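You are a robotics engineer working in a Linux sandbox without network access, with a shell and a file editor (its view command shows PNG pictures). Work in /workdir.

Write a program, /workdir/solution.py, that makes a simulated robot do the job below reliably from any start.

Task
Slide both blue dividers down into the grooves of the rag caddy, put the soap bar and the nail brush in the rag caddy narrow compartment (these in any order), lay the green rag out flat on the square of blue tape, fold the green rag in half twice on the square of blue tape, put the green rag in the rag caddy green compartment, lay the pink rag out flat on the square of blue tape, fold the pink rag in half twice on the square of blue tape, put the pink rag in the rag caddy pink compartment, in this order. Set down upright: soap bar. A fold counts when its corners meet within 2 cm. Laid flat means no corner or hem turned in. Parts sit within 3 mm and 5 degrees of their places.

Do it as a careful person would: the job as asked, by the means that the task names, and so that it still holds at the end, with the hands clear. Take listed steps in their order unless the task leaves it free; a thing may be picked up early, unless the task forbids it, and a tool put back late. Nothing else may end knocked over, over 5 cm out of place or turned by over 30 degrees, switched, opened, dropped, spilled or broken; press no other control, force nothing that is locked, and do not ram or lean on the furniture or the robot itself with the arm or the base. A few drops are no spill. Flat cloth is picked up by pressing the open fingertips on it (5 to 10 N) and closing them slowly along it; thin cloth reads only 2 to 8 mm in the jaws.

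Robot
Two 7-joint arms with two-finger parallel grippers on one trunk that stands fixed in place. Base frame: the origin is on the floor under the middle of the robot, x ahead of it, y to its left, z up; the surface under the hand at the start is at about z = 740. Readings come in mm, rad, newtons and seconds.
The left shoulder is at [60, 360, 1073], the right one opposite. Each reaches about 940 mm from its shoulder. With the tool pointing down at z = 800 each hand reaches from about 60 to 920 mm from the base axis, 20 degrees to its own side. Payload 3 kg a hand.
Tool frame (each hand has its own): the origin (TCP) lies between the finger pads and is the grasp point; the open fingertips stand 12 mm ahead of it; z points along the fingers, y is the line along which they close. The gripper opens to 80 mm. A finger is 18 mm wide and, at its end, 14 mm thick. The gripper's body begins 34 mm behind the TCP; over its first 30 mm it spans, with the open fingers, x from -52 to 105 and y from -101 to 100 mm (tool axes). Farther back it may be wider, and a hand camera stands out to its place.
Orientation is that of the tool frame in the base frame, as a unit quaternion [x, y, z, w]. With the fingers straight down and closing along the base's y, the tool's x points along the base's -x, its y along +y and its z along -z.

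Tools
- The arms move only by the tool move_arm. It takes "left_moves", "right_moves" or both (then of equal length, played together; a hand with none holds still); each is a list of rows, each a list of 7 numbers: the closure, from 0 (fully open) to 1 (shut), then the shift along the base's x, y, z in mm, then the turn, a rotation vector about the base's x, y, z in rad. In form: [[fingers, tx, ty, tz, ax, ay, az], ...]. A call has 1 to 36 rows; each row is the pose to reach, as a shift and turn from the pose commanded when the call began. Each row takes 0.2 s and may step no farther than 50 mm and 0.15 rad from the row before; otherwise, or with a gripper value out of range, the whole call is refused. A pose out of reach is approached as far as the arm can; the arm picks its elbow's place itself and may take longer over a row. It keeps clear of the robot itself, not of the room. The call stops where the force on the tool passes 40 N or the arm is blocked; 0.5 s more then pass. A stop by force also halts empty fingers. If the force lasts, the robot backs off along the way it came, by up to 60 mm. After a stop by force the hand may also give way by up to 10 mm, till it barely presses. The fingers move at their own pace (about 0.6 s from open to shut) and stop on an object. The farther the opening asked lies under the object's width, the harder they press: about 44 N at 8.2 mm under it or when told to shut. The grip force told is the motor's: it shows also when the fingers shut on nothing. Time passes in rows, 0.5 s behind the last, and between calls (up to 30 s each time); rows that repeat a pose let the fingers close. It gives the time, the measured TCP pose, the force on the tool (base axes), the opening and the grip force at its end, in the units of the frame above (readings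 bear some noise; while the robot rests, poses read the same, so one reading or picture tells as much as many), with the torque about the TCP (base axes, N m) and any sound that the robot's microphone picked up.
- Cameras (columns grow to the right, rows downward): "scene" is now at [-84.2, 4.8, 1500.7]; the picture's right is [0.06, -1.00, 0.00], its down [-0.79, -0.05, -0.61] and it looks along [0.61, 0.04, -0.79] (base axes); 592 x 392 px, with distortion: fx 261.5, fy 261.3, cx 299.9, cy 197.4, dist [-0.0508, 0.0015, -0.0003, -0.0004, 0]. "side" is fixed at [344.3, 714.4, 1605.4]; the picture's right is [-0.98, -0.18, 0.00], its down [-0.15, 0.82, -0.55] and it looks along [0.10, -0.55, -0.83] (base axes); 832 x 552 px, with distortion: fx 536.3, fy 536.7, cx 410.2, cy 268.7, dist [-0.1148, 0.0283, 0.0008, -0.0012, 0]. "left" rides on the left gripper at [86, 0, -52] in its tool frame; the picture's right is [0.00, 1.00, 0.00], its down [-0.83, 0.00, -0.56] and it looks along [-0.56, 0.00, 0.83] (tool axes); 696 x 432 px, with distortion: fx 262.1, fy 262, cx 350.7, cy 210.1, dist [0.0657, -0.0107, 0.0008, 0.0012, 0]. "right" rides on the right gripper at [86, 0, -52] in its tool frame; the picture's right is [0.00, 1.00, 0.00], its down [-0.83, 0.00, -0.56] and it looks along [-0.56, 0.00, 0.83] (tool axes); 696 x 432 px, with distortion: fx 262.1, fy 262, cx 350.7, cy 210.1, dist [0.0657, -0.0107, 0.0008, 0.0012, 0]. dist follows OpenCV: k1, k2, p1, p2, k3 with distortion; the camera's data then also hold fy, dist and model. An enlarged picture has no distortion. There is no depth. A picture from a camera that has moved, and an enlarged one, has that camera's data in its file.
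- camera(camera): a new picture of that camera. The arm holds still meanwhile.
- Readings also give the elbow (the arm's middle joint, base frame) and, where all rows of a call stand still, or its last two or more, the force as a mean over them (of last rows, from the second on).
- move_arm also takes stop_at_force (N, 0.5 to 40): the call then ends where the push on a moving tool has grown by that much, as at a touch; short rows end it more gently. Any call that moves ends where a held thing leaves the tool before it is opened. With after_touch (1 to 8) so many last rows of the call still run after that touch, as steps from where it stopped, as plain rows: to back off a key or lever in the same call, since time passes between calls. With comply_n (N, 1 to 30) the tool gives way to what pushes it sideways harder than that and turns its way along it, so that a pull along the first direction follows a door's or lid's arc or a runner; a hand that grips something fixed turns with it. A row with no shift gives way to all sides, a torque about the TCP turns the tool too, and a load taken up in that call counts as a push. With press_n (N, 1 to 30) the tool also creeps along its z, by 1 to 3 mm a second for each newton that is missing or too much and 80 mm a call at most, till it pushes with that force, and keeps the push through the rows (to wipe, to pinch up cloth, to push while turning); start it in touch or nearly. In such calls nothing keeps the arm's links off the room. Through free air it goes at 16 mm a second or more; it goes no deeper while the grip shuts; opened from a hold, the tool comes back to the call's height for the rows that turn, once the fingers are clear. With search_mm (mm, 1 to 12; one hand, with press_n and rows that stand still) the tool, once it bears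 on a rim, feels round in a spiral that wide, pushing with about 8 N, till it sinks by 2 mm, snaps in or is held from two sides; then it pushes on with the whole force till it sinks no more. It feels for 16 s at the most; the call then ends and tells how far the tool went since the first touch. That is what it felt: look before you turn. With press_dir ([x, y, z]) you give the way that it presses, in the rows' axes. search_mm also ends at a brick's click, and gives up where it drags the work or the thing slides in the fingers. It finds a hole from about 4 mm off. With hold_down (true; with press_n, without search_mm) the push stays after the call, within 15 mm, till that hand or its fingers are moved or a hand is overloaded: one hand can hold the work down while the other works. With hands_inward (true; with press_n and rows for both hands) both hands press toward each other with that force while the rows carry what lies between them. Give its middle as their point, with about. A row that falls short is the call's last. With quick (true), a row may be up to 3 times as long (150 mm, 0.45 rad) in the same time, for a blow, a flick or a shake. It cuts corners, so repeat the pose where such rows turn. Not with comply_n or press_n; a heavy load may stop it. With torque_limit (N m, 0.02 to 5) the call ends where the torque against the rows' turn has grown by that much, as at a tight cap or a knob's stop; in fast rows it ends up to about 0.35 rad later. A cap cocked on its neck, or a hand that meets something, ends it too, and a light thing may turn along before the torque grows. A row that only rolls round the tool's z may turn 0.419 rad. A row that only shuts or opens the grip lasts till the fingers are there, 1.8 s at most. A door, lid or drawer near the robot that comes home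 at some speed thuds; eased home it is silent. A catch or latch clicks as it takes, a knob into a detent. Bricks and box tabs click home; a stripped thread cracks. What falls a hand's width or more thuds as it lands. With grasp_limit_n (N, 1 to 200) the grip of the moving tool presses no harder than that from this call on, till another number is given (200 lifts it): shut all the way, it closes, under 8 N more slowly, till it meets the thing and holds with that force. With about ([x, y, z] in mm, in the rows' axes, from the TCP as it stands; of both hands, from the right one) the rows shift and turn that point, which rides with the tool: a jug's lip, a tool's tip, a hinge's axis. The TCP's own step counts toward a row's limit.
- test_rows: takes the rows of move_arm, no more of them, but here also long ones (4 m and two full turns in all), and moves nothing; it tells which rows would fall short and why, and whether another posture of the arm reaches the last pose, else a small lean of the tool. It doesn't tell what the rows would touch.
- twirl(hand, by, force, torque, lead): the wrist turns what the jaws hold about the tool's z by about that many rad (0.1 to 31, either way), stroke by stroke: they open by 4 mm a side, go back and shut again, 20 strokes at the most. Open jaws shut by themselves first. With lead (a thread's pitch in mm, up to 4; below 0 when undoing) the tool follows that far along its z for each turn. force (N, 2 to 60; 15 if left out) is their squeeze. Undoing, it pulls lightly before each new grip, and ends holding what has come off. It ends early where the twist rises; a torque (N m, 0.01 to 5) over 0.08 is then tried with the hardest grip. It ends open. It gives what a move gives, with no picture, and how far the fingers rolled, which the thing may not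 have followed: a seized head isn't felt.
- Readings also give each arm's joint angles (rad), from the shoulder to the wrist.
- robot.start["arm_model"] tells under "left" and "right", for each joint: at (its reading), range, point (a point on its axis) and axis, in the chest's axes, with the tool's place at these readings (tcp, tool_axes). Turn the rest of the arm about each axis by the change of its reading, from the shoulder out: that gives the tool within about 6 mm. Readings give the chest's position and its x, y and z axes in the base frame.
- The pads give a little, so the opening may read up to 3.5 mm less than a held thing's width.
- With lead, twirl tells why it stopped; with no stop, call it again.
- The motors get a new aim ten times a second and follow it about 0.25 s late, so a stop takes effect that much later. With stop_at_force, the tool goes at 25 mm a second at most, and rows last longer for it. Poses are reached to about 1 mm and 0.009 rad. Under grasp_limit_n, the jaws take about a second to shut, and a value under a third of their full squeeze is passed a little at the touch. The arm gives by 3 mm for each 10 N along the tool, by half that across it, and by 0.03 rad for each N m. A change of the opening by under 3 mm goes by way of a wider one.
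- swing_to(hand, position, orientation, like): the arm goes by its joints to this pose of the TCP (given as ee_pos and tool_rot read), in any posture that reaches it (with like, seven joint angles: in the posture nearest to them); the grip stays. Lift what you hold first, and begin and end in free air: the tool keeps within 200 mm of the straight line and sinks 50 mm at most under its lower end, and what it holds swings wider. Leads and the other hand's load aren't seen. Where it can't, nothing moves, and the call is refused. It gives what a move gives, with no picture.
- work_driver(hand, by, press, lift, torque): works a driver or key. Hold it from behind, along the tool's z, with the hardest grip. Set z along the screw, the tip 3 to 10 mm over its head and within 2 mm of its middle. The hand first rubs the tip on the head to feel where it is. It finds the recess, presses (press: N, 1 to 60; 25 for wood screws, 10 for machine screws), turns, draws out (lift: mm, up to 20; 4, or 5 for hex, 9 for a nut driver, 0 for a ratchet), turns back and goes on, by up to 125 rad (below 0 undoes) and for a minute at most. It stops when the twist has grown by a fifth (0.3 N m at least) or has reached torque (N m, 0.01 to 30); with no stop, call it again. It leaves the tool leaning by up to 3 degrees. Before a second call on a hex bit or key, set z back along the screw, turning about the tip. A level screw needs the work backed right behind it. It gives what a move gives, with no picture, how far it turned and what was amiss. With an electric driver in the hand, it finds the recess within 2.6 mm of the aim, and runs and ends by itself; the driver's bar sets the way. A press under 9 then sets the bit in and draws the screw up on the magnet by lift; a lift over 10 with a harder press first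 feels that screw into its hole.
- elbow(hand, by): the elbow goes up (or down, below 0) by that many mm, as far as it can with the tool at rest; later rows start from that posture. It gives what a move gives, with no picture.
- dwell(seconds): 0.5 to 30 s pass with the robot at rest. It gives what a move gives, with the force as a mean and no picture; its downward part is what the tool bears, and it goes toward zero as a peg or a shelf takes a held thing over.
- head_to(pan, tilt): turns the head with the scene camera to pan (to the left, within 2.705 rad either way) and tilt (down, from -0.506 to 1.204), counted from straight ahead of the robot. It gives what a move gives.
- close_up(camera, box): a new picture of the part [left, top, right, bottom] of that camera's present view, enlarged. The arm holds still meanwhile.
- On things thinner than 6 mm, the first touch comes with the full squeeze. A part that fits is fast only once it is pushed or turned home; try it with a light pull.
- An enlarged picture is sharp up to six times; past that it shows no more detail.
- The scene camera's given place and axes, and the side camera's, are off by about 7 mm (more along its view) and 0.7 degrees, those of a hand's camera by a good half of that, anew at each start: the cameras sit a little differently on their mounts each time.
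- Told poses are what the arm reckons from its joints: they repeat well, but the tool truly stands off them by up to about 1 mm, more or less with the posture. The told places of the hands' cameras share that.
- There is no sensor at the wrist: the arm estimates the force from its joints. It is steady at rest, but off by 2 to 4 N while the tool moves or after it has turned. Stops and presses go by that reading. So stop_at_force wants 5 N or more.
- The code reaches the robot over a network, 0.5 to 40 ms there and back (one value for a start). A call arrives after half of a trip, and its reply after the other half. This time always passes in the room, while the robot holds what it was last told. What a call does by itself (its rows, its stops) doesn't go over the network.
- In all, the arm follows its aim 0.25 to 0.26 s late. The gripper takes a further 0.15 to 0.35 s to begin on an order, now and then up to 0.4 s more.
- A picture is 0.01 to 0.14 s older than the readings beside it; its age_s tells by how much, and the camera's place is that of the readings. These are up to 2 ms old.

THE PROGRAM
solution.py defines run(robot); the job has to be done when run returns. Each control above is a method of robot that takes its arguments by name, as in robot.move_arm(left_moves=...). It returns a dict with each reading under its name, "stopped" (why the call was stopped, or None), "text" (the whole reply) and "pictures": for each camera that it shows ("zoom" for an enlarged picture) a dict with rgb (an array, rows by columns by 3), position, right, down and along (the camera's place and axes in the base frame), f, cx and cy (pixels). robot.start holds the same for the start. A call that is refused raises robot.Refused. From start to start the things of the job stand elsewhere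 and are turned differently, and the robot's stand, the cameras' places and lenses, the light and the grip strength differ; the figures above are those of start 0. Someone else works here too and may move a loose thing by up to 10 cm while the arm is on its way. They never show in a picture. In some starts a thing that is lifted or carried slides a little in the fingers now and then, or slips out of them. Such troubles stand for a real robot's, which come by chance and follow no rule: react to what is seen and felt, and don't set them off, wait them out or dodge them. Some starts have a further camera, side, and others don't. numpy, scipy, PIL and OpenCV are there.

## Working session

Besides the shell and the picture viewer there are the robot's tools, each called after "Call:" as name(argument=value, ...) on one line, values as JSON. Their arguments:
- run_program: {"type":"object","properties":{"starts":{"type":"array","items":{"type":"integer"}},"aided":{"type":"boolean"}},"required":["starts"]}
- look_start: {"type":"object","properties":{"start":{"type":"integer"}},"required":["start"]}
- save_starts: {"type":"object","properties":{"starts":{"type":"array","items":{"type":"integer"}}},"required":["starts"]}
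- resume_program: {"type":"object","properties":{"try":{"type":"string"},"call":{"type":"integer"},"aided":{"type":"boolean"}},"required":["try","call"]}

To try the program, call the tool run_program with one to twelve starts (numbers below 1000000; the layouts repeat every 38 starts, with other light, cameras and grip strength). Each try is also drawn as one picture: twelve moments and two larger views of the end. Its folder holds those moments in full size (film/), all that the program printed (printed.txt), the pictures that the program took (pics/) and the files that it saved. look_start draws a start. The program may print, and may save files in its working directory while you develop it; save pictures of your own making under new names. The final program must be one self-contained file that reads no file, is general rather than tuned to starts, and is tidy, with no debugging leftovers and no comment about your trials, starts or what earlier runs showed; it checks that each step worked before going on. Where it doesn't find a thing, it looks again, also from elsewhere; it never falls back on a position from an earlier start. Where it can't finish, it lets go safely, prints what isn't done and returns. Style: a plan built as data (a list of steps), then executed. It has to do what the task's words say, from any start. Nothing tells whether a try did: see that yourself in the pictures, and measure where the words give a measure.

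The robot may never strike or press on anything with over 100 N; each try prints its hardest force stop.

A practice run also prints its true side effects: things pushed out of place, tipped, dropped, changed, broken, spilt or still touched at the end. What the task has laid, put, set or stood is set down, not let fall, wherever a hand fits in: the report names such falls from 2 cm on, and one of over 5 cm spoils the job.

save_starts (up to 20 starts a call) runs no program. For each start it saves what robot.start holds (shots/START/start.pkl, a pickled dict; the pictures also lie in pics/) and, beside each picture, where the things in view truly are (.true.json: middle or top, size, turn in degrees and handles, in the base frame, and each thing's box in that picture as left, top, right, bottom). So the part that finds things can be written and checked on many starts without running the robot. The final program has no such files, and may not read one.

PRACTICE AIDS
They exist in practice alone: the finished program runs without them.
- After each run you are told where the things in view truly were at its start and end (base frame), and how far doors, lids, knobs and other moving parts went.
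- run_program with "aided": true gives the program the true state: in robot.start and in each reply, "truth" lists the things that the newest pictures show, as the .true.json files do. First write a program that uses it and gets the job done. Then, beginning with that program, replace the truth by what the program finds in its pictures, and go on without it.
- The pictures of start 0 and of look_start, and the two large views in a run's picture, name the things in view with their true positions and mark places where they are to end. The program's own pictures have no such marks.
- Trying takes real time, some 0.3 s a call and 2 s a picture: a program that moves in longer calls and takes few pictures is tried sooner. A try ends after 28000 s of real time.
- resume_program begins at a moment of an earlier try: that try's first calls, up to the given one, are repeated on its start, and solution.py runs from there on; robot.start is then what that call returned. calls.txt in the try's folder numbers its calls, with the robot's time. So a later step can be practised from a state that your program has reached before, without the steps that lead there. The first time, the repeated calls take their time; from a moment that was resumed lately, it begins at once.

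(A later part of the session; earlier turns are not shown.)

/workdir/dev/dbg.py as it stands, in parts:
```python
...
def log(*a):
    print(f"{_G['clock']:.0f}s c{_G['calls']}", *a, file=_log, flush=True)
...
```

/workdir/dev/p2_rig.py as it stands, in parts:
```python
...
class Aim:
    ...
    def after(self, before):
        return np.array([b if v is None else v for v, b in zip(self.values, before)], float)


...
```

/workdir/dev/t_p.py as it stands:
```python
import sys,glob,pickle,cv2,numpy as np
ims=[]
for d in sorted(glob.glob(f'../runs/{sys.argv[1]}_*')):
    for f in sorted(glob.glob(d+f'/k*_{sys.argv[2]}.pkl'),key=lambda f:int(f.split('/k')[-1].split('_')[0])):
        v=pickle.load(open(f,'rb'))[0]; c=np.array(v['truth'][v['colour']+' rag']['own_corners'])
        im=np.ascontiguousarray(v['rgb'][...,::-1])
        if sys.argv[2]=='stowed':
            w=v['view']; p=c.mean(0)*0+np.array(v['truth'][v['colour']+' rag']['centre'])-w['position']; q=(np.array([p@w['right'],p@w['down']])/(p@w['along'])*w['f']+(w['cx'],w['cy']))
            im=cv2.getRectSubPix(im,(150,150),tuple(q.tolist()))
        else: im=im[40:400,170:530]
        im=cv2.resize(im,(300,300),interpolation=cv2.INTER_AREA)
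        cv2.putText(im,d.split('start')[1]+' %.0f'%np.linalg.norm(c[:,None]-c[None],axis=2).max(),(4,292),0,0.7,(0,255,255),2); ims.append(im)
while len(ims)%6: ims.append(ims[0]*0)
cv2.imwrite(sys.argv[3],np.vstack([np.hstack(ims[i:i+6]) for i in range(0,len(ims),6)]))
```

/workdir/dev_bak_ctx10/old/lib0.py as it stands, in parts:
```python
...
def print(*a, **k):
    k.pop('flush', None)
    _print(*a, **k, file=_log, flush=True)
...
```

View /tmp/m.png

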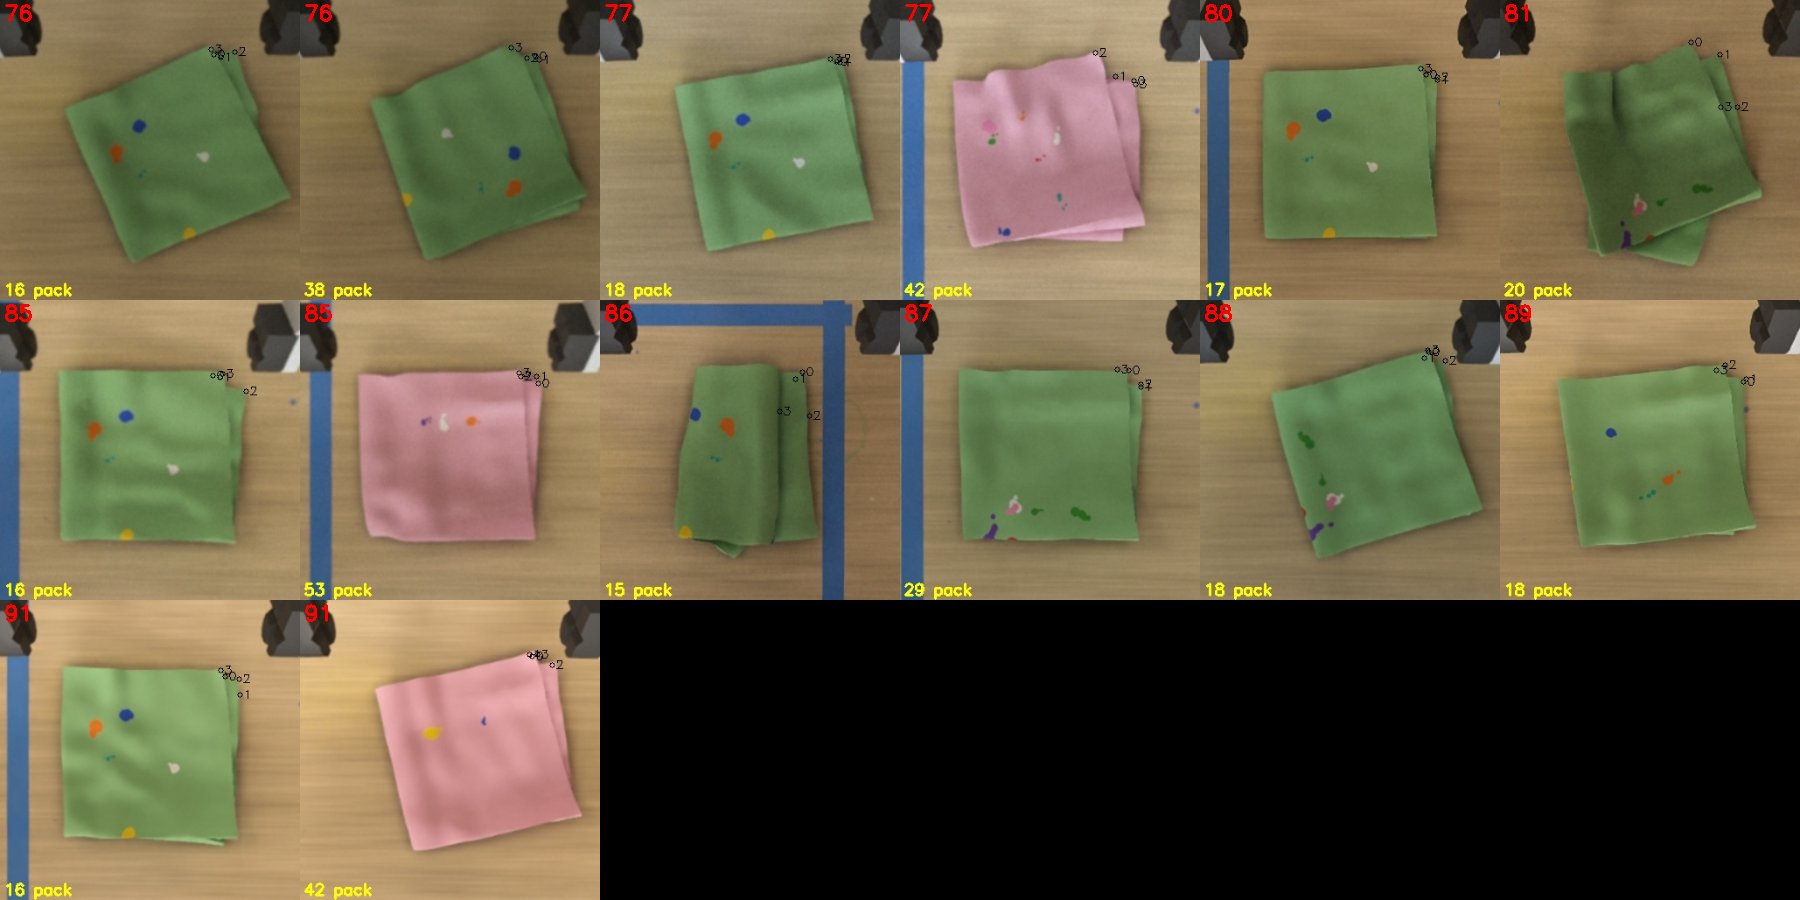

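```bash
cd /workdir/runs; for s in 76 81; do awk '/half again/{c++} c==1{print} /pack box/{if(c==1)exit}' 116_start$s/log.txt | grep -E "strays|TEXT|STOP|hung|laid|clamped" | cut -c1-260; done; awk '/half again/{c++} c==1{print} /pack box/{if(c==1)exit}' 116_start76/log.txt | sed -n '1p;$p' | cut -c1-30; awk '$1>=166 && $1<=186' 116_start76/arms.txt | cut -c1-230
```

```text
304s c168 clamped | l p[389.8 -24.5 758.1] y-1.3 F[ 0.3 -3.6  2.6] w3.9 | r p[480.5 -27.4 757.9] y178.8 F[-0.7 -1.   4.1] w4.2
304s c169    strays left 10 of 14 (array([ 223.2,  220.8, 1319.1]), np.float64(92.79154091179737)) [-2.7, -0.51, 3.9, 2.25, 0.73, -0.53, 0.29] now -111.0
307s c170    strays left 9 of 14 (array([ 130.6,  166. , 1326. ]), np.float64(-75.17776061749785)) [-1.68, -0.46, 2.49, 2.26, -1.05, -0.27, 2.14] now -63.0
311s c173    hung [[-7, -23, 28], [1, 1, 25], [-1, -44, 44], [-4, -37, 25]]
311s c173    strays left 3 of 13 (array([ 162.8,  142.5, 1293.8]), np.float64(-62.17520572251273)) [-1.89, -0.59, 2.77, 2.43, -0.31, -0.67, 1.49] now -50.0
312s c174    strays left 3 of 13 (array([ 162.8,  142.5, 1293.8]), np.float64(-62.173797666712204)) [-1.89, -0.59, 2.77, 2.43, -0.31, -0.67, 1.49] now -50.0
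314s c175    TEXT left hand out of reach, approached as far as the arm can: row 3 (row 3: joint 3, 6 at its end (1 is at the shoulder); short by 12.0 mm and 0.0 rad)
314s c175    strays left 3 of 10 (array([ 186.3,  154.6, 1293.2]), np.float64(-63.191032767471825)) [-2.01, -0.59, 2.8, 2.57, -0.34, -0.82, 1.41] now -47.0
315s c176    strays left 3 of 10 (array([ 186.3,  154.6, 1293.2]), np.float64(-63.191032767471825)) [-2.01, -0.59, 2.8, 2.57, -0.34, -0.82, 1.41] now -47.0
316s c177    TEXT left hand out of reach, approached as far as the arm can: row 1 (row 1: joint 3, 6 at its end (1 is at the shoulder); short by 19.0 mm and 0.0 rad)
316s c177    strays left 1 of 7 (array([ 188.1,  157.5, 1294.8]), np.float64(-67.16843939995933)) [-2.01, -0.58, 2.78, 2.6, -0.36, -0.81, 1.38] now -48.0
317s c178    strays left 1 of 7 (array([ 188.1,  157.5, 1294.8]), np.float64(-67.15969247050032)) [-2.01, -0.58, 2.78, 2.6, -0.36, -0.81, 1.38] now -48.0
317s c179    TEXT left hand out of reach, approached as far as the arm can: row 1 (row 1: joint 3, 6 at its end (1 is at the shoulder); short by 19.0 mm and 0.0 rad)
317s c179    strays left 0 of 4 (array([ 177.6,  171.2, 1312.1]), np.float64(-66.52701668234664)) [-1.98, -0.51, 2.75, 2.72, -0.36, -0.77, 1.36] now -50.0
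318s c180    strays left 0 of 4 (array([ 177.6,  171.2, 1312.1]), np.float64(-66.52701668234664)) [-1.98, -0.51, 2.75, 2.72, -0.36, -0.77, 1.36] now -50.0
319s c181    strays left 0 of 1 (array([ 147.6,  157.9, 1314. ]), np.float64(-103.54257672060967)) [-1.76, -0.52, 2.5, 2.75, -0.38, -0.54, 1.33] now -71.0
320s c182    strays left 0 of 1 (array([ 147.7,  157.7, 1313.8]), np.float64(-103.68662233782996)) [-1.76, -0.52, 2.5, 2.75, -0.38, -0.54, 1.33] now -71.0
324s c184    strays left 6 of 19 (array([ 153.7,  159.3, 1312.9]), np.float64(-89.66876121497108)) [-1.8, -0.52, 2.57, 2.63, -0.39, -0.49, 1.39] now -77.0
324s c185    strays left 6 of 19 (array([ 153.7,  159.3, 1312.9]), np.float64(-89.66876121497108)) [-1.8, -0.52, 2.57, 2.63, -0.39, -0.49, 1.39] now -77.0
326s c186    strays left 0 of 13 (array([ 153.1,  158.9, 1312.9]), np.float64(-90.42787583555194)) [-1.8, -0.52, 2.56, 2.63, -0.39, -0.49, 1.39] now -87.0
327s c187    strays left 2 of 13 (array([ 174.9,  178.8, 1319.1]), np.float64(-60.35116919471703)) [-1.99, -0.48, 2.75, 2.69, -0.22, -0.52, 1.16] now -57.0
328s c188    strays left 0 of 10 (array([ 177.7,  180.6, 1319.1]), np.float64(-63.10805353908419)) [-2.0, -0.48, 2.73, 2.71, -0.24, -0.54, 1.17] now -60.0
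329s c189    strays left 0 of 10 (array([ 177.7,  180.6, 1319.1]), np.float64(-63.08070025411728)) [-2.0, -0.48, 2.73, 2.71, -0.24, -0.54, 1.17] now -60.0
330s c190    strays left 2 of 7 (array([ 203.6,  199.3, 1318.3]), np.float64(-61.515054952633974)) [-2.16, -0.48, 2.77, 2.8, -0.29, -0.65, 1.07] now -54.0
331s c191    strays left 2 of 7 (array([ 203.6,  199.3, 1318.3]), np.float64(-61.541083202383916)) [-2.16, -0.48, 2.77, 2.8, -0.29, -0.65, 1.07] now -54.0
332s c192    TEXT left hand out of reach, approached as far as the arm can: row 2 (row 2: joint 3, 6 at its end (1 is at the shoulder); short by 12.0 mm and 0.0 rad)
334s c194    laid [[13, -34, 2], [15, -28, 1], [19, -26, 10], [17, -45, 4]]
374s c204 clamped | l p[389.  -75.1 757.2] y-0.1 F[1.4 3.3 0. ] w4.3 | r p[479.7 -76.  757.6] y180.4 F[-1.1  3.6  2.1] w10.8
374s c205    strays left 11 of 14 (array([ 212. ,  159.3, 1281. ]), np.float64(69.42836750567129)) [-2.37, -0.65, 3.61, 2.06, 0.69, -0.44, 0.44] now -112.0
379s c208    hung [[-16, -10, 24], [-18, -14, 19], [5, -32, 33], [17, -34, 59]]
379s c208    strays left 6 of 13 (array([ 174.7,  141. , 1286.4]), np.float64(-61.288436255176435)) [-1.94, -0.61, 2.8, 2.46, -0.31, -0.72, 1.47] now -42.0
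380s c209    strays left 6 of 13 (array([ 174.7,  141. , 1286.4]), np.float64(-61.288436255176435)) [-1.94, -0.61, 2.8, 2.46, -0.31, -0.72, 1.47] now -42.0
382s c210    TEXT left hand out of reach, approached as far as the arm can: row 5 (row 5: joint 3, 6 at its end (1 is at the shoulder); short by 19.0 mm and 0.0 rad)
382s c210    strays left 2 of 7 (array([ 179.7,  149.3, 1291.9]), np.float64(-62.503177443631245)) [-1.97, -0.59, 2.8, 2.53, -0.31, -0.7, 1.39] now -48.0
383s c211    strays left 2 of 7 (array([ 179.7,  149.3, 1291.9]), np.float64(-62.503177443631245)) [-1.97, -0.59, 2.8, 2.53, -0.31, -0.7, 1.39] now -48.0
383s c212    TEXT left hand out of reach, approached as far as the arm can: row 1 (row 1: joint 3, 6 at its end (1 is at the shoulder); short by 19.0 mm and 0.0 rad)
383s c212    strays left 0 of 4 (array([ 174.2,  157.2, 1302.1]), np.float64(-61.53977848456428)) [-1.96, -0.55, 2.79, 2.6, -0.32, -0.68, 1.38] now -49.0
384s c213    strays left 0 of 4 (array([ 174.2,  157.2, 1302.1]), np.float64(-61.53977848456428)) [-1.96, -0.55, 2.79, 2.6, -0.32, -0.68, 1.38] now -49.0
388s c216    strays left 6 of 16 (array([ 152.5,  151.5, 1306.7]), np.float64(-90.4445558024288)) [-1.8, -0.55, 2.59, 2.6, -0.39, -0.49, 1.41] now -77.0
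389s c217    strays left 6 of 16 (array([ 152.5,  151.5, 1306.7]), np.float64(-90.4445558024288)) [-1.8, -0.55, 2.59, 2.6, -0.39, -0.49, 1.41] now -77.0
391s c218    strays left 0 of 10 (array([ 152.1,  151.3, 1306.6]), np.float64(-91.02834589695527)) [-1.79, -0.55, 2.58, 2.6, -0.39, -0.49, 1.41] now -88.0
392s c219    strays left 5 of 10 (array([ 186.2,  180.6, 1315. ]), np.float64(-61.0676905295691)) [-2.04, -0.49, 2.77, 2.72, -0.25, -0.58, 1.13] now -54.0
393s c220    strays left 0 of 5 (array([ 176. ,  169.3, 1311.3]), np.float64(-82.94882717317205)) [-1.94, -0.52, 2.64, 2.71, -0.35, -0.59, 1.25] now -80.0
394s c221    strays left 0 of 5 (array([ 176. ,  169.3, 1311.3]), np.float64(-82.8847352545763)) [-1.94, -0.52, 2.64, 2.71, -0.35, -0.59, 1.25] now -80.0
396s c224    laid [[-25, -26, 1], [-25, -39, 1], [17, -25, 1], [27, -2, 1]]
279s c157 ===== fold the green
349s c201    pack box 138.3 14
166 move_arm l [390, -26, 758] e[70, 96, 1264] s-112 q[-1.44, -0.72, 2.56, 2.37, 0.84, 0.02, 0.41] r [482, -26, 757] e[313, -278, 1263] s68 q[0.18, 0.71, 0.43, 1.99, -0.1, 0.81, -2.48]
167 move_arm l [390, -26, 758] e[69, 96, 1265] s-113 q[-1.43, -0.72, 2.56, 2.37, 0.84, 0.02, 0.41] r [481, -27, 757] e[312, -279, 1264] s69 q[0.18, 0.71, 0.44, 1.99, -0.09, 0.81, -2.48]
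168 move_arm l [390, -24, 758] e[71, 96, 1266] s-111 q[-1.44, -0.72, 2.56, 2.38, 0.84, 0.01, 0.4] r [480, -27, 758] e[313, -279, 1264] s69 q[0.18, 0.71, 0.44, 1.99, -0.09, 0.82, -2.48]
170 elbow l [390, -24, 758] e[169, 153, 1300] s-63 q[-1.92, -0.56, 2.73, 2.34, -1.09, 0.08, 1.95] r [481, -27, 758] e[313, -279, 1264] s69 q[0.18, 0.71, 0.44, 1.99, -0.09, 0.82, -2.48]
171 move_arm l [389, -118, 880] e[129, 184, 1339] s-49 q[-1.74, -0.38, 2.67, 2.41, -0.34, -0.15, 1.42] r [479, -120, 880] e[257, -283, 1322] s40 q[0.23, 0.46, 0.38, 1.96, -0.32, 1.39, -2.24]
172 move_arm l [390, -189, 880] e[149, 143, 1300] s-50 q[-1.84, -0.56, 2.81, 2.27, -0.28, -0.46, 1.52] r [479, -190, 880] e[269, -269, 1307] s34 q[0.31, 0.52, 0.29, 1.93, -0.52, 1.63, -2.1]
174 elbow l [390, -189, 880] e[149, 143, 1300] s-50 q[-1.84, -0.56, 2.81, 2.27, -0.28, -0.46, 1.52] r [479, -190, 880] e[269, -269, 1307] s34 q[0.31, 0.52, 0.29, 1.93, -0.52, 1.63, -2.1]
175 move_arm l [390, -152, 855] e[163, 144, 1295] s-47 q[-1.92, -0.58, 2.85, 2.35, -0.26, -0.57, 1.46] r [480, -141, 851] e[290, -243, 1274] s40 q[0.38, 0.66, 0.3, 1.79, -0.5, 1.67, -2.04]
176 elbow l [390, -152, 855] e[163, 144, 1295] s-47 q[-1.92, -0.58, 2.85, 2.35, -0.26, -0.57, 1.46] r [479, -141, 851] e[290, -243, 1274] s40 q[0.38, 0.66, 0.3, 1.79, -0.5, 1.67, -2.04]
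177 move_arm l [392, -147, 855] e[164, 145, 1295] s-48 q[-1.92, -0.57, 2.84, 2.36, -0.26, -0.57, 1.46] r [477, -119, 846] e[294, -233, 1262] s42 q[0.4, 0.71, 0.31, 1.73, -0.49, 1.7, -2.02]
178 elbow l [392, -147, 855] e[164, 145, 1295] s-48 q[-1.92, -0.57, 2.84, 2.37, -0.26, -0.57, 1.46] r [477, -119, 846] e[293, -233, 1263] s42 q[0.4, 0.7, 0.31, 1.73, -0.49, 1.7, -2.02]
179 move_arm l [395, -140, 853] e[164, 146, 1296] s-50 q[-1.92, -0.57, 2.83, 2.38, -0.25, -0.57, 1.46] r [476, -100, 839] e[298, -223, 1250] s43 q[0.43, 0.75, 0.32, 1.67, -0.48, 1.72, -2.0]
180 elbow l [395, -139, 853] e[164, 146, 1296] s-50 q[-1.92, -0.57, 2.83, 2.38, -0.25, -0.57, 1.46] r [476, -100, 839] e[298, -223, 1250] s43 q[0.43, 0.75, 0.32, 1.67, -0.48, 1.72, -2.0]
181 move_arm l [396, -89, 824] e[147, 149, 1307] s-71 q[-1.8, -0.54, 2.67, 2.44, -0.35, -0.39, 1.48] r [475, -49, 812] e[303, -234, 1252] s55 q[0.36, 0.75, 0.4, 1.71, -0.4, 1.47, -2.08]
182 elbow l [395, -89, 824] e[147, 149, 1307] s-71 q[-1.8, -0.54, 2.67, 2.45, -0.35, -0.39, 1.48] r [475, -49, 812] e[303, -234, 1252] s55 q[0.36, 0.75, 0.4, 1.71, -0.39, 1.47, -2.07]
183 move_arm l [394, -74, 814] e[140, 148, 1308] s-77 q[-1.75, -0.54, 2.63, 2.46, -0.34, -0.31, 1.45] r [474, -34, 802] e[306, -242, 1253] s60 q[0.32, 0.75, 0.43, 1.74, -0.36, 1.36, -2.12]
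184 move_arm l [396, -73, 814] e[141, 148, 1307] s-77 q[-1.76, -0.54, 2.63, 2.46, -0.34, -0.32, 1.45] r [473, -34, 801] e[306, -242, 1252] s60 q[0.32, 0.75, 0.43, 1.74, -0.36, 1.37, -2.12]
185 elbow l [396, -73, 813] e[141, 148, 1307] s-77 q[-1.76, -0.54, 2.63, 2.46, -0.34, -0.32, 1.45] r [473, -34, 801] e[306, -242, 1252] s60 q[0.32, 0.75, 0.43, 1.74, -0.36, 1.37, -2.12]
186 move_arm l [388, -13, 809] e[145, 158, 1315] s-87 q[-1.76, -0.51, 2.57, 2.61, -0.38, -0.46, 1.4] r [479, 22, 800] e[311, -214, 1223] s59 q[0.41, 0.86, 0.44, 1.55, -0.35, 1.44, -2.07]
```

```bash
cd /workdir/dev; python3 t_p.py 116 stowed /tmp/m.png; python3 - <<'E'
import glob,cv2,numpy as np
ims=[]
for s in (77,80,91):
    fs=sorted(glob.glob(f'../runs/116_start{s}/d*_shot.jpg'),key=lambda f:int(f.split('/d')[-1].split('_')[0]))[:3]
    ims+=[cv2.resize(cv2.imread(f)[:,100:-100],(450,392)) for f in fs]
a=cv2.imread('/tmp/m.png'); b=np.vstack([np.hstack(ims[i:i+3]) for i in (0,3,6)]); b=cv2.resize(b,(1080,940))
cv2.imwrite('/tmp/m2.png',b)
E
grep -h -E "pack (pinched|hung|down)" ../runs/116_start{77,80,91,87}/log.txt | cut -c1-150
```

```text
401s c226    pack pinched [[59, -105, 743], [58, -107, 745], [61, -103, 745], [62, -84, 746]] w 3.8 z 755.7
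407s c228    pack hung [[60, 11, 769], [56, 3, 769], [59, -13, 784], [60, -11, 802]] w 3.8 z 899.1
410s c230    pack down [[65, -102, 749], [63, -104, 750], [61, -93, 754], [62, -79, 754]] w 3.8 z 772.3
689s c372    pack pinched [[48, -107, 741], [52, -93, 742], [71, -66, 747], [44, -108, 745]] w 3.4 z 759.2
695s c374    pack hung [[63, -20, 786], [68, -8, 789], [75, -37, 831], [53, -29, 785]] w 3.2 z 897.2
698s c376    pack down [[63, -93, 749], [66, -87, 748], [76, -56, 754], [49, -99, 757]] w 3.4 z 771.6
337s c192    pack pinched [[56, -92, 741], [52, -99, 741], [54, -98, 746], [59, -81, 751]] w 7.8 z 757.8
346s c195    pack hung [[45, -7, 781], [47, -8, 787], [53, -32, 794], [57, -32, 814]] w 6.2 z 898.0
349s c197    pack down [[56, -94, 747], [59, -91, 748], [58, -89, 754], [62, -71, 758]] w 6.0 z 772.4
361s c197    pack pinched [[54, -104, 741], [37, -115, 742], [50, -114, 745], [54, -87, 750]] w 4.3 z 759.7
368s c199    pack hung [[54, 16, 761], [41, 4, 762], [47, -14, 763], [51, -13, 795]] w 3.2 z 895.1
372s c201    pack down [[61, -104, 747], [47, -103, 749], [54, -105, 755], [59, -75, 759]] w 3.2 z 772.5
725s c384    pack pinched [[65, -94, 744], [65, -81, 751], [56, -104, 752], [65, -97, 746]] w 3.2 z 756.6
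731s c386    pack hung [[31, -13, 769], [59, -35, 811], [55, -39, 790], [43, -11, 778]] w 3.2 z 898.4
735s c388    pack down [[51, -100, 748], [59, -84, 759], [55, -100, 755], [58, -98, 749]] w 3.2 z 772.7
577s c312    pack pinched [[57, -81, 745], [47, -107, 750], [50, -108, 742], [61, -91, 741]] w 4.3 z 758.1
584s c314    pack hung [[64, -28, 810], [48, -16, 778], [49, 18, 774], [54, 23, 774]] w 3.4 z 897.2
587s c316    pack down [[72, -69, 749], [53, -93, 758], [59, -92, 749], [64, -90, 747]] w 3.4 z 772.7
```

View /tmp/m.png

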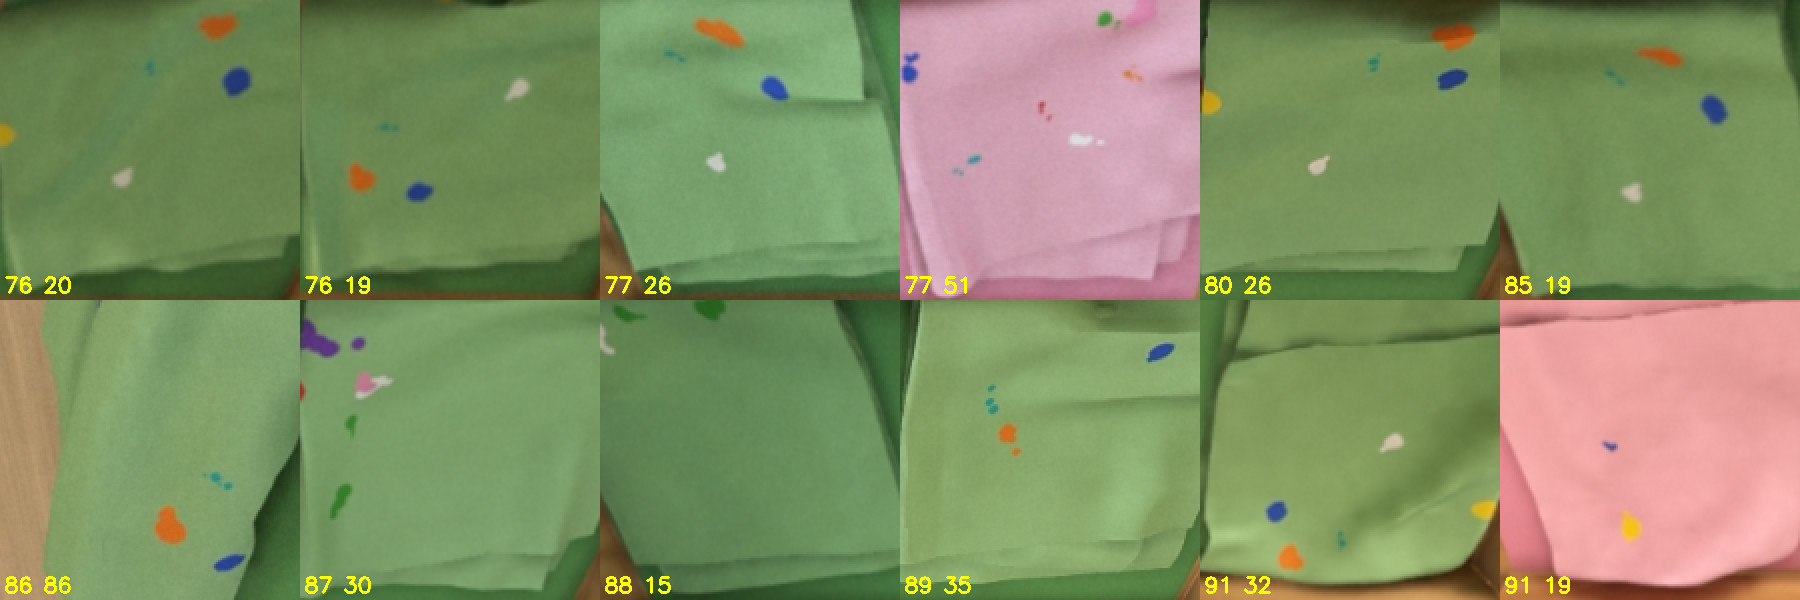

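View /tmp/m2.png

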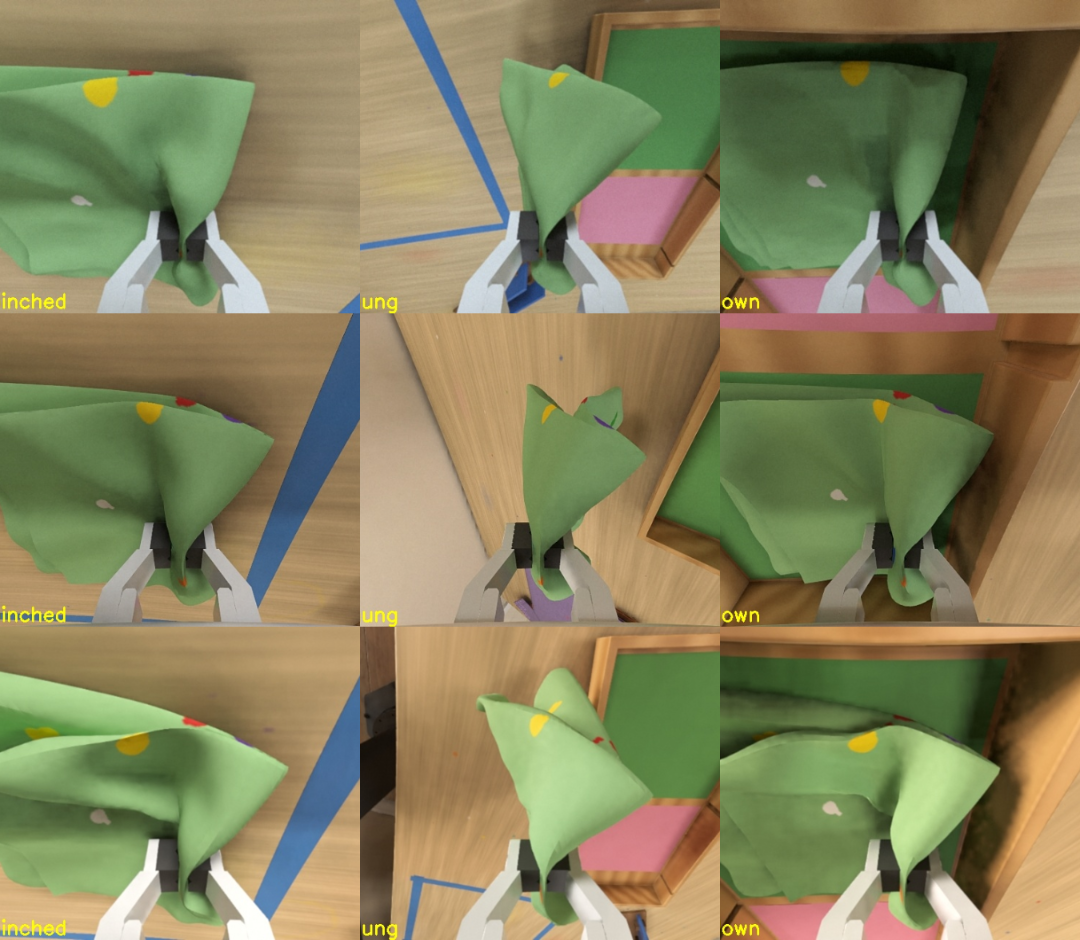

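```bash
cd /workdir/runs; python3 - <<'E'
import glob,re,numpy as np,ast
rows=[]
for d in sorted(glob.glob('113_*')):
    L=[l for l in open(d+'/log.txt') if ' XP ' in l]
    def parse(l):
        m=re.search(r'spread ([\d.]+) (\[\[.*\]\])',l); return float(m[1]),np.array(ast.literal_eval(m[2]))
    for i,l in enumerate(L):
        m=re.search(r'pinched v(\d) w ([\d.]+)',l)
        if m:
            s0,c0=parse(L[i-1]); s1,c1=parse(l); o=np.argsort(c0[:,2])
            nxt=[x for x in L[i+1:i+3]]; after=[x for x in nxt if ' rest ' in x]; slip=any('slipped' in x for x in nxt)
            dy=(c1-c0)[o,1]; 
            rows.append((int(m[1]),d[-2:],float(m[2]),s0,s1,parse(after[0])[0] if after and not slip else -1,(dy-dy[0]).round().tolist(),slip))
for r in sorted(rows): print(*r)
E
sed -n 1,200p 116_start83/log.txt | grep -v -E "strays|pressed|pinched|TRUE" | cut -c1-150 | sed -n 20,120p
```

```text
0 77 2.2 23.4 27.5 26.0 [0.0, 0.0, 5.0, 1.0] False
0 77 2.7 29.6 31.3 31.6 [0.0, 1.0, 4.0, 2.0] False
0 77 7.4 43.3 41.7 -1 [0.0, 1.0, -3.0, 0.0] False
0 79 2.3 23.5 27.9 27.5 [0.0, 0.0, 0.0, 5.0] False
0 79 9.7 24.4 26.2 44.0 [0.0, -4.0, 2.0, 2.0] False
0 82 2.2 28.2 26.3 26.2 [0.0, -8.0, -7.0, -6.0] False
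0 83 2.2 57.4 54.6 55.6 [0.0, 0.0, 3.0, 3.0] False
0 86 3.9 17.6 16.8 20.5 [0.0, -1.0, -1.0, 0.0] False
0 86 7.4 26.8 24.9 23.9 [0.0, 1.0, 3.0, 2.0] False
0 91 1.9 40.5 40.0 40.6 [0.0, 2.0, 3.0, 4.0] False
0 91 1.9 42.2 42.2 42.2 [0.0, 0.0, 1.0, 0.0] False
0 91 3.5 29.5 27.3 31.2 [0.0, -1.0, 2.0, 5.0] False
0 94 2.2 25.8 26.4 26.4 [0.0, 1.0, 0.0, 1.0] False
0 94 2.2 31.3 32.7 32.7 [0.0, 0.0, 5.0, 6.0] False
0 94 2.2 35.5 45.9 46.3 [0.0, 2.0, -1.0, 10.0] False
0 95 7.6 18.4 22.0 30.6 [0.0, 1.0, 6.0, 3.0] False
1 77 3.1 31.6 33.7 28.9 [0.0, 1.0, 3.0, 5.0] False
1 77 3.4 26.0 29.8 30.4 [0.0, 0.0, 5.0, 1.0] False
1 78 8.8 26.6 25.8 30.3 [0.0, -1.0, 0.0, 1.0] False
1 79 3.0 44.0 45.5 50.8 [0.0, 7.0, 13.0, 10.0] False
1 79 6.8 27.5 31.0 24.3 [0.0, 0.0, 3.0, 3.0] False
1 82 2.5 26.2 64.9 58.8 [0.0, -46.0, -43.0, -41.0] False
1 83 8.4 55.6 54.6 59.1 [0.0, 0.0, 1.0, 0.0] False
1 86 3.5 23.9 24.1 25.6 [0.0, 1.0, 2.0, 2.0] False
1 86 4.1 20.5 20.5 25.7 [0.0, 1.0, 4.0, 0.0] False
1 91 2.2 42.2 41.0 41.0 [0.0, 2.0, 1.0, 1.0] False
1 91 3.8 40.6 39.7 37.5 [0.0, -1.0, 3.0, 16.0] False
1 91 7.0 31.2 31.2 31.9 [0.0, 0.0, 5.0, 8.0] False
1 94 2.9 26.4 28.0 28.0 [0.0, 2.0, 1.0, 3.0] False
1 94 3.2 32.7 33.7 33.6 [0.0, -1.0, 1.0, 4.0] False
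1 94 3.2 46.3 46.7 -1 [0.0, 1.0, 1.0, 1.0] False
1 95 3.2 30.6 29.4 36.7 [0.0, 4.0, 4.0, 1.0] False
2 77 2.9 30.4 31.3 26.4 [0.0, 0.0, 2.0, 1.0] False
2 77 4.7 28.9 32.4 31.2 [0.0, 2.0, 2.0, 6.0] False
2 78 9.9 30.3 30.1 -1 [0.0, 0.0, -1.0, -1.0] False
2 79 8.9 24.3 26.9 20.3 [0.0, 1.0, 1.0, 4.0] False
2 82 3.1 58.8 71.0 -1 [0.0, -12.0, -11.0, -12.0] False
2 82 11.5 19.6 17.7 31.9 [0.0, 0.0, 1.0, -1.0] False
2 83 8.7 59.1 58.1 -1 [0.0, 1.0, 1.0, 0.0] False
2 86 3.9 25.6 23.5 23.0 [0.0, 1.0, 4.0, 3.0] False
2 86 5.1 25.7 24.8 -1 [0.0, 0.0, 2.0, 0.0] False
2 91 2.2 41.0 42.2 -1 [0.0, 0.0, 1.0, -1.0] False
2 91 3.2 31.9 31.2 36.8 [0.0, 1.0, 1.0, 10.0] False
2 91 3.8 37.5 38.9 38.9 [0.0, -1.0, 2.0, 4.0] False
2 94 3.2 28.0 35.1 41.6 [0.0, 0.0, 0.0, 8.0] False
2 94 3.2 33.6 33.6 32.1 [0.0, 1.0, 0.0, 4.0] False
2 95 8.5 36.7 37.3 -1 [0.0, 2.0, -1.0, -1.0] False
3 77 3.8 26.4 30.4 29.6 [0.0, 2.0, 9.0, 4.0] False
3 77 4.0 13.2 24.6 23.4 [0.0, 1.0, 2.0, 22.0] False
3 77 5.4 31.2 40.1 43.3 [0.0, 0.0, 11.0, 15.0] False
3 79 4.8 20.5 24.9 23.5 [0.0, 1.0, 6.0, 6.0] False
3 79 7.0 20.3 22.0 24.4 [0.0, 2.0, 1.0, 3.0] False
3 82 9.2 31.9 29.8 28.2 [0.0, -4.0, -2.0, -3.0] False
3 83 4.5 56.5 55.3 57.4 [0.0, 1.0, 1.0, 1.0] False
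3 86 3.7 26.3 21.6 26.8 [0.0, 1.0, 10.0, 6.0] False
3 86 4.8 23.0 21.5 17.6 [0.0, 0.0, 5.0, 2.0] False
3 91 3.8 38.9 42.1 42.2 [0.0, -1.0, 2.0, 7.0] False
3 91 7.0 36.8 36.8 40.5 [0.0, 0.0, 0.0, 2.0] False
3 94 3.2 41.6 43.0 35.5 [0.0, -1.0, 0.0, 2.0] False
3 94 5.4 32.1 32.0 25.8 [0.0, 1.0, -1.0, 5.0] False
3 95 3.2 26.6 25.4 18.4 [0.0, 4.0, 0.0, 13.0] False
64s c48 survey score 0.78 doubt 0.64 divider board (48, 84, 0.95) [-0.2  0.7 -0.1] [-13.9   0.1  -3. ]
64s c48 plan divider board [783.8  26.7  -2.4] (array([783.8,  26.7,  -1.6]), ('left', ((-15.0, 0), 0.0, 22.0, 80, 66), np.float64(-2.392212975149838)
71s c50 recheck doubt 0.69 divider board (37, 45, 0.71) [-0.3  1.1  0. ]
80s c53 slide grip | l p[794.6  37.8 763.2] y-137.2 F[-0.3  1.  -0.6] w67.2
84s c54 slid | l p[785.   40.9 763.2] y-92.2 F[-1.5  3.1  0.9] w67.2
90s c58 recheck doubt 0.81 divider board (44, 55, 0.5) [-0.4  1.1  0.1]
93s c60 OUTLINE area 0.257 corners 4 err [[25, -16], [-1, 2], [-39, -28], [-13, 36]] hems 0 flat False
99s c61    TEXT left hand out of reach, approached as far as the arm can: row 18 (row 18: the arm would meet the other arm; short by 26.0 mm and 0.0 r
100s c62    TEXT left hand out of reach, approached as far as the arm can: row 1 (row 1: the arm would meet the other arm; short by 6.0 mm and 0.0 rad
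102s c64    TEXT left hand out of reach, approached as far as the arm can: row 2 (row 2: the arm would meet the other arm; short by 6.0 mm and 0.0 rad
103s c65    TEXT left hand out of reach, approached as far as the arm can: row 1 (row 1: the arm would meet the other arm; short by 6.0 mm and 0.0 rad
106s c67    TEXT left hand out of reach, approached as far as the arm can: row 2 (row 2: the arm would meet the other arm; short by 6.0 mm and 0.0 rad
107s c68    TEXT left hand out of reach, approached as far as the arm can: row 1 (row 1: the arm would meet the other arm; short by 6.0 mm and 0.0 rad
110s c70    TEXT left hand out of reach, approached as far as the arm can: row 2 (row 2: the arm would meet the other arm; short by 6.0 mm and 0.0 rad
111s c71    TEXT left hand out of reach, approached as far as the arm can: row 1 (row 1: the arm would meet the other arm; short by 6.0 mm and 0.0 rad
112s c72 DROPPED 0.0 80.1
122s c78 survey score 0.80 doubt 1.33 rag caddy (46, 72, 1.13) [0.2 1.9 0.3] [-1.9  1.1  0. ]
122s c82 survey score 0.80 doubt 1.33 rag caddy (42, 72, 1.26) [0.2 1.9 0.3] [-1.9  1.1  0. ]
122s c83 survey score 0.63 doubt 0.92 divider board (129, 171, 0.89) [-0.9  0.7 -0. ] [-9.9  1.1 -4. ]
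122s c84 OUTLINE area 0.257 corners 2 err [[-1, 2], [-39, -28]] hems 0 flat False
166s c103 SCAN length 302 tip [ 54.4   5.8 998.1] miss 8.4 true [ 52.4   8.2 994.8] [14.2 13.2  5. ] corner drops [ 79 149 262 302]
175s c110 TOOK right w 2.0 miss [3.5 2.8] off [ 0.4 -0.2 -0.1] corners at [ 33  54 141 214]
209s c128 SCAN length 319 tip [-23.2  -9.9 981.3] miss 23.7 true [-25.4 -20.7 977. ] [33.2 46.   7. ] corner drops [ 21 196 241 326]
223s c135 TOOK left w 2.2 miss [10.  -5.5] off [ 0.1 -0.1 -0.1] corners at [ 30  79 116 288]
253s c153 SCAN length 324 tip [  8.2   8.4 975.8] miss 20.7 true [  4.3   8.3 972.8] [14.5 36.8 13. ] corner drops [ 18 193 245 329]
253s c153    bite above 56 offsets [63, 48]
262s c160 TOOK right w 2.0 miss [ 0.8 -3.8] off [-0.2 -0.7  0.6] corners at [ 59  67 111 255]
279s c169 OUTLINE area 0.397 corners 2 err [[29, 11], [-24, -13]] hems 2 flat False
320s c188 SCAN length 203 tip [  61.8  -10.3 1097. ] miss 1.8 true [  57.8  -19.3 1098. ] [1.4 1.8 3. ] corner drops [ -5  31 190 200]
331s c195 TOOK left w 2.0 miss [-3.5 -0.3] off [-0.4  0.   0.4] corners at [ 31  48 157 202]
361s c213 SCAN length 322 tip [ 35.  -16.9 977.7] miss 6.5 true [ 33.6 -14.3 974.7] [9.1 5.4 1. ] corner drops [  4 186 198 325]
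361s c213    bite above 56 offsets [30, 54]
371s c220 TOOK right w 2.0 miss [ 0. 10.] off [0.8 0.2 0.1] corners at [ 89  89 123 253]
388s c229 OUTLINE area 0.629 corners 3 err [[1, 1], [94, 52], [0, 1]] hems 2 flat False
388s c229 relay sense -1 {'left': (array([556.8, -17.8]), -1.04), 'right': (array([ 663.6, -200.4]), 2.11)}
403s c234 stretched 18 span 19 | l p[ 579.4   40.3 1043.2] y-89.8 F[ 0.  -0.6  0.2] w2.5 | r p[ 579.2 -190.2 1042.4] y90.0 F[-1.2 -0.6 -0.1] w2.2
413s c239 down | l p[358.6  39.5 754.2] y-89.8 F[-0.5 -0.7  3. ] w2.5 | r p[ 358.7 -189.5  754.3] y90.0 F[-3.8 -1.2  6.5] w2.2
421s c244 OUTLINE area 0.969 corners 3 err [[1, 2], [-3, 0], [0, 0]] hems 2 flat True
421s c244 diagonals 342.8 373.3 measures [1.4 3.3 6.5 1.  4.8 5.6] flaws [0.2 0.2 1.4 0.6]
435s c250 OUTLINE area 0.959 corners 3 err [[0, 1], [-1, 0], [-1, 2]] hems 3 flat True
435s c250 diagonals 353.0 363.5 measures [1.4 3.7 6.2 1.4 3.3 1.9] flaws [0.5 0.3 1.4 0.4]
435s c250 wipe corner [ 586.  -162.5]
451s c256 OUTLINE area 0.887 corners 4 err [[1, 1], [37, -5], [-1, 0], [-2, 3]] hems 2 flat True
451s c256 diagonals 338.5 363.7 measures [0.9 3.2 6.7 3.8 5.4 4.6] flaws [0.8 0.2 0.9 0.5]
458s c258    STOP in row 8 (right hand): the force on the tool passed its limit at 40
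460s c259    STOP in row 6 (right hand): the force on the tool passed its limit at 40
461s c260    STOP in row 3 (right hand): the force on the tool passed its limit at 40
466s c263 OUTLINE area 0.888 corners 4 err [[-1, 1], [38, -5], [-2, 1], [-2, 3]] hems 2 flat True
466s c263 diagonals 340.0 363.3 measures [0.9 3.2 6.6 3.7 5.2 4.3] flaws [0.7 0.4 0.9 0.4]
473s c266    STOP in row 2 (right hand): the force on the tool passed its limit at 40
479s c269 OUTLINE area 0.889 corners 4 err [[-1, 1], [38, -4], [-3, 1], [-2, 3]] hems 2 flat True
479s c269 diagonals 339.9 363.2 measures [0.9 3.2 6.6 3.7 5.2 4.3] flaws [0.7 0.4 0.9 0.4]
487s c272    STOP in row 2 (right hand): the force on the tool passed its limit at 40
492s c275 OUTLINE area 0.890 corners 4 err [[-1, 1], [38, -4], [-2, 1], [-2, 3]] hems 2 flat True
492s c275 diagonals 340.7 363.7 measures [0.9 3.2 6.6 3.7 5.1 4.2] flaws [0.8 0.4 0.9 0.4]
508s c282 OUTLINE area 0.952 corners 4 err [[0, 1], [40, -3], [-1, 0], [-2, 1]] hems 3 flat True
508s c282 diagonals 359.1 365.2 measures [0.8 3.3 5.8 1.6 2.4 1.1] flaws [0.6 0.4 0.8 0.3]
521s c288 OUTLINE area 0.943 corners 3 err [[1, 1], [-1, 2], [-1, 2]] hems 3 flat True
521s c288 diagonals 356.3 360.1 measures [1.3 3.5 6.  1.9 2.8 0.7] flaws [0.6 0.4 1.3 0.3]
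521s c288 relay sense 1 {'left': (array([341.6,  25.1]), -0.03), 'right': (array([567.7,  19. ]), 3.11)}
551s c298 down | l p[668.9  43.7 754.7] y-90.2 F[0.1 0.8 6.2] w2.8 | r p[ 668.8 -183.   754.4] y90.0 F[-2.3 -0.3  4.9] w2.5
559s c303 OUTLINE area 0.965 corners 3 err [[-2, 0], [-2, 2], [1, 2]] hems 2 flat True
569s c306 drawn | l p[344.5  27.1 753.8] y-90.2 F[1.9 0.4 9.7] w5.6 | r p[ 345.3 -158.6  754.2] y89.9 F[ 3.2 -1.  17. ] w5.0
574s c309 OUTLINE area 0.972 corners 3 err [[-2, 1], [-1, 0], [1, 1]] hems 2 flat True
574s c309 diagonals 345.7 368.2 measures [1.7 4.1 6.6 0.9 4.3 4.1] flaws [0.3 1.7 0.2 0.2]
574s c309 wipe corner [ 319.4 -175.9]
593s c317 OUTLINE area 0.883 corners 3 err [[-3, 0], [3, 2], [1, 0]] hems 2 flat True
593s c317 diagonals 338.3 354.6 measures [1.2 3.6 7.4 3.9 5.4 3. ] flaws [0.3 1.2 0.2 0.8]
606s c323 OUTLINE area 0.947 corners 3 err [[-3, 1], [2, 2], [0, 1]] hems 3 flat True
606s c323 diagonals 351.3 363.3 measures [1.4 3.5 5.9 1.8 3.6 2.2] flaws [0.3 1.4 0.3 0.8]
621s c329 OUTLINE area 0.910 corners 3 err [[-2, 0], [2, 1], [1, 1]] hems 2 flat True
621s c329 diagonals 350.6 351.3 measures [1.3 3.9 7.  3.  3.7 0.1] flaws [0.3 1.3 0.2 0.5]
621s c329 wipe corner [ 302.4 -193.8]
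640s c337 OUTLINE area 0.881 corners 3 err [[-2, 0], [2, 2], [1, 1]] hems 2 flat True
640s c337 diagonals 339.0 356.9 measures [1.1 3.2 6.8 4.  5.3 3.3] flaws [0.3 1.1 0.2 0.8]
654s c343 OUTLINE area 0.944 corners 3 err [[-2, 1], [2, 1], [0, 1]] hems 3 flat True
654s c343 diagonals 352.7 363.2 measures [1.3 3.2 5.7 1.9 3.4 1.9] flaws [0.4 1.3 0.2 0.6]
662s c346    STOP in row 3 (right hand): the force on the tool passed its limit at 40
662s c347    STOP in row 1 (right hand): the force on the tool passed its limit at 40
667s c349 OUTLINE area 0.947 corners 3 err [[-2, 0], [2, 1], [0, 1]] hems 3 flat True
667s c349 diagonals 354.7 362.7 measures [1.3 3.1 5.5 1.8 3.1 1.5] flaws [0.3 1.3 0.2 0.7]
705s c368 SCAN length 312 tip [-32.6 -28.2 988.4] miss 5.9 true [-23.5 -22.8 989.7] [7.2 6.8 2. ] corner drops [ 25 213 234 311]
715s c375 TOOK left w 2.0 miss [-0.8 -1.1] off [ 0.   0.3 -0.1] corners at [ 33 116 120 281]
747s c393 SCAN length 317 tip [-27.8  -0.8 983.3] miss 68.0 true [-11.1   7.8 983.8] [77.4 73.2  5. ] corner drops [  2 172 242 318]
759s c400 TOOK right w 2.0 miss [10.   4.6] off [ 0.1 -0.7  0.4] corners at [ 21  94 188 295]
789s c418 SCAN length 323 tip [ 18.6  32.8 977.5] miss 1.2 true [ 19.2  30.  977.5] [13.9  3.3  2. ] corner drops [-10 210 228 323]
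789s c418    bite above 56 offsets [40, 62]
799s c425 TOOK left w 2.5 miss [ 1.5 -0.4] off [-0.1  0.2  0.3] corners at [ 66  85  97 279]
816s c434 OUTLINE area 0.580 corners 2 err [[4, 0], [15, 3]] hems 1 flat False
816s c434 relay sense -1 {'left': (array([693.5,  80.2]), -2.2), 'right': (array([ 564. , -109.5]), 0.94)}
848s c446 down | l p[359.   39.6 754. ] y-89.8 F[-0.7  0.5  5.9] w2.5 | r p[ 359.1 -190.7  754.2] y90.2 F[-2.3 -1.8 10.2] w3.1
857s c451 OUTLINE area 0.945 corners 3 err [[0, -1], [8, -2], [4, 0]] hems 4 flat True
857s c451 diagonals 369.4 370.8 measures [1.4 1.6 1.8 1.8 1.  0.3] flaws [1.4 0.5 0.7 0.8]
857s c451 relay sense 1 {'left': (array([556.1,  28.6]), -1.56), 'right': (array([ 555.7, -198.9]), 1.58)}
879s c460 down | l p[668.8  43.  753.8] y-89.8 F[-1.4 -2.1  3.1] w1.4 | r p[ 668.9 -183.8  756. ] y89.8 F[-3.1  0.  10.9] w1.7
879s c460 CAP
```

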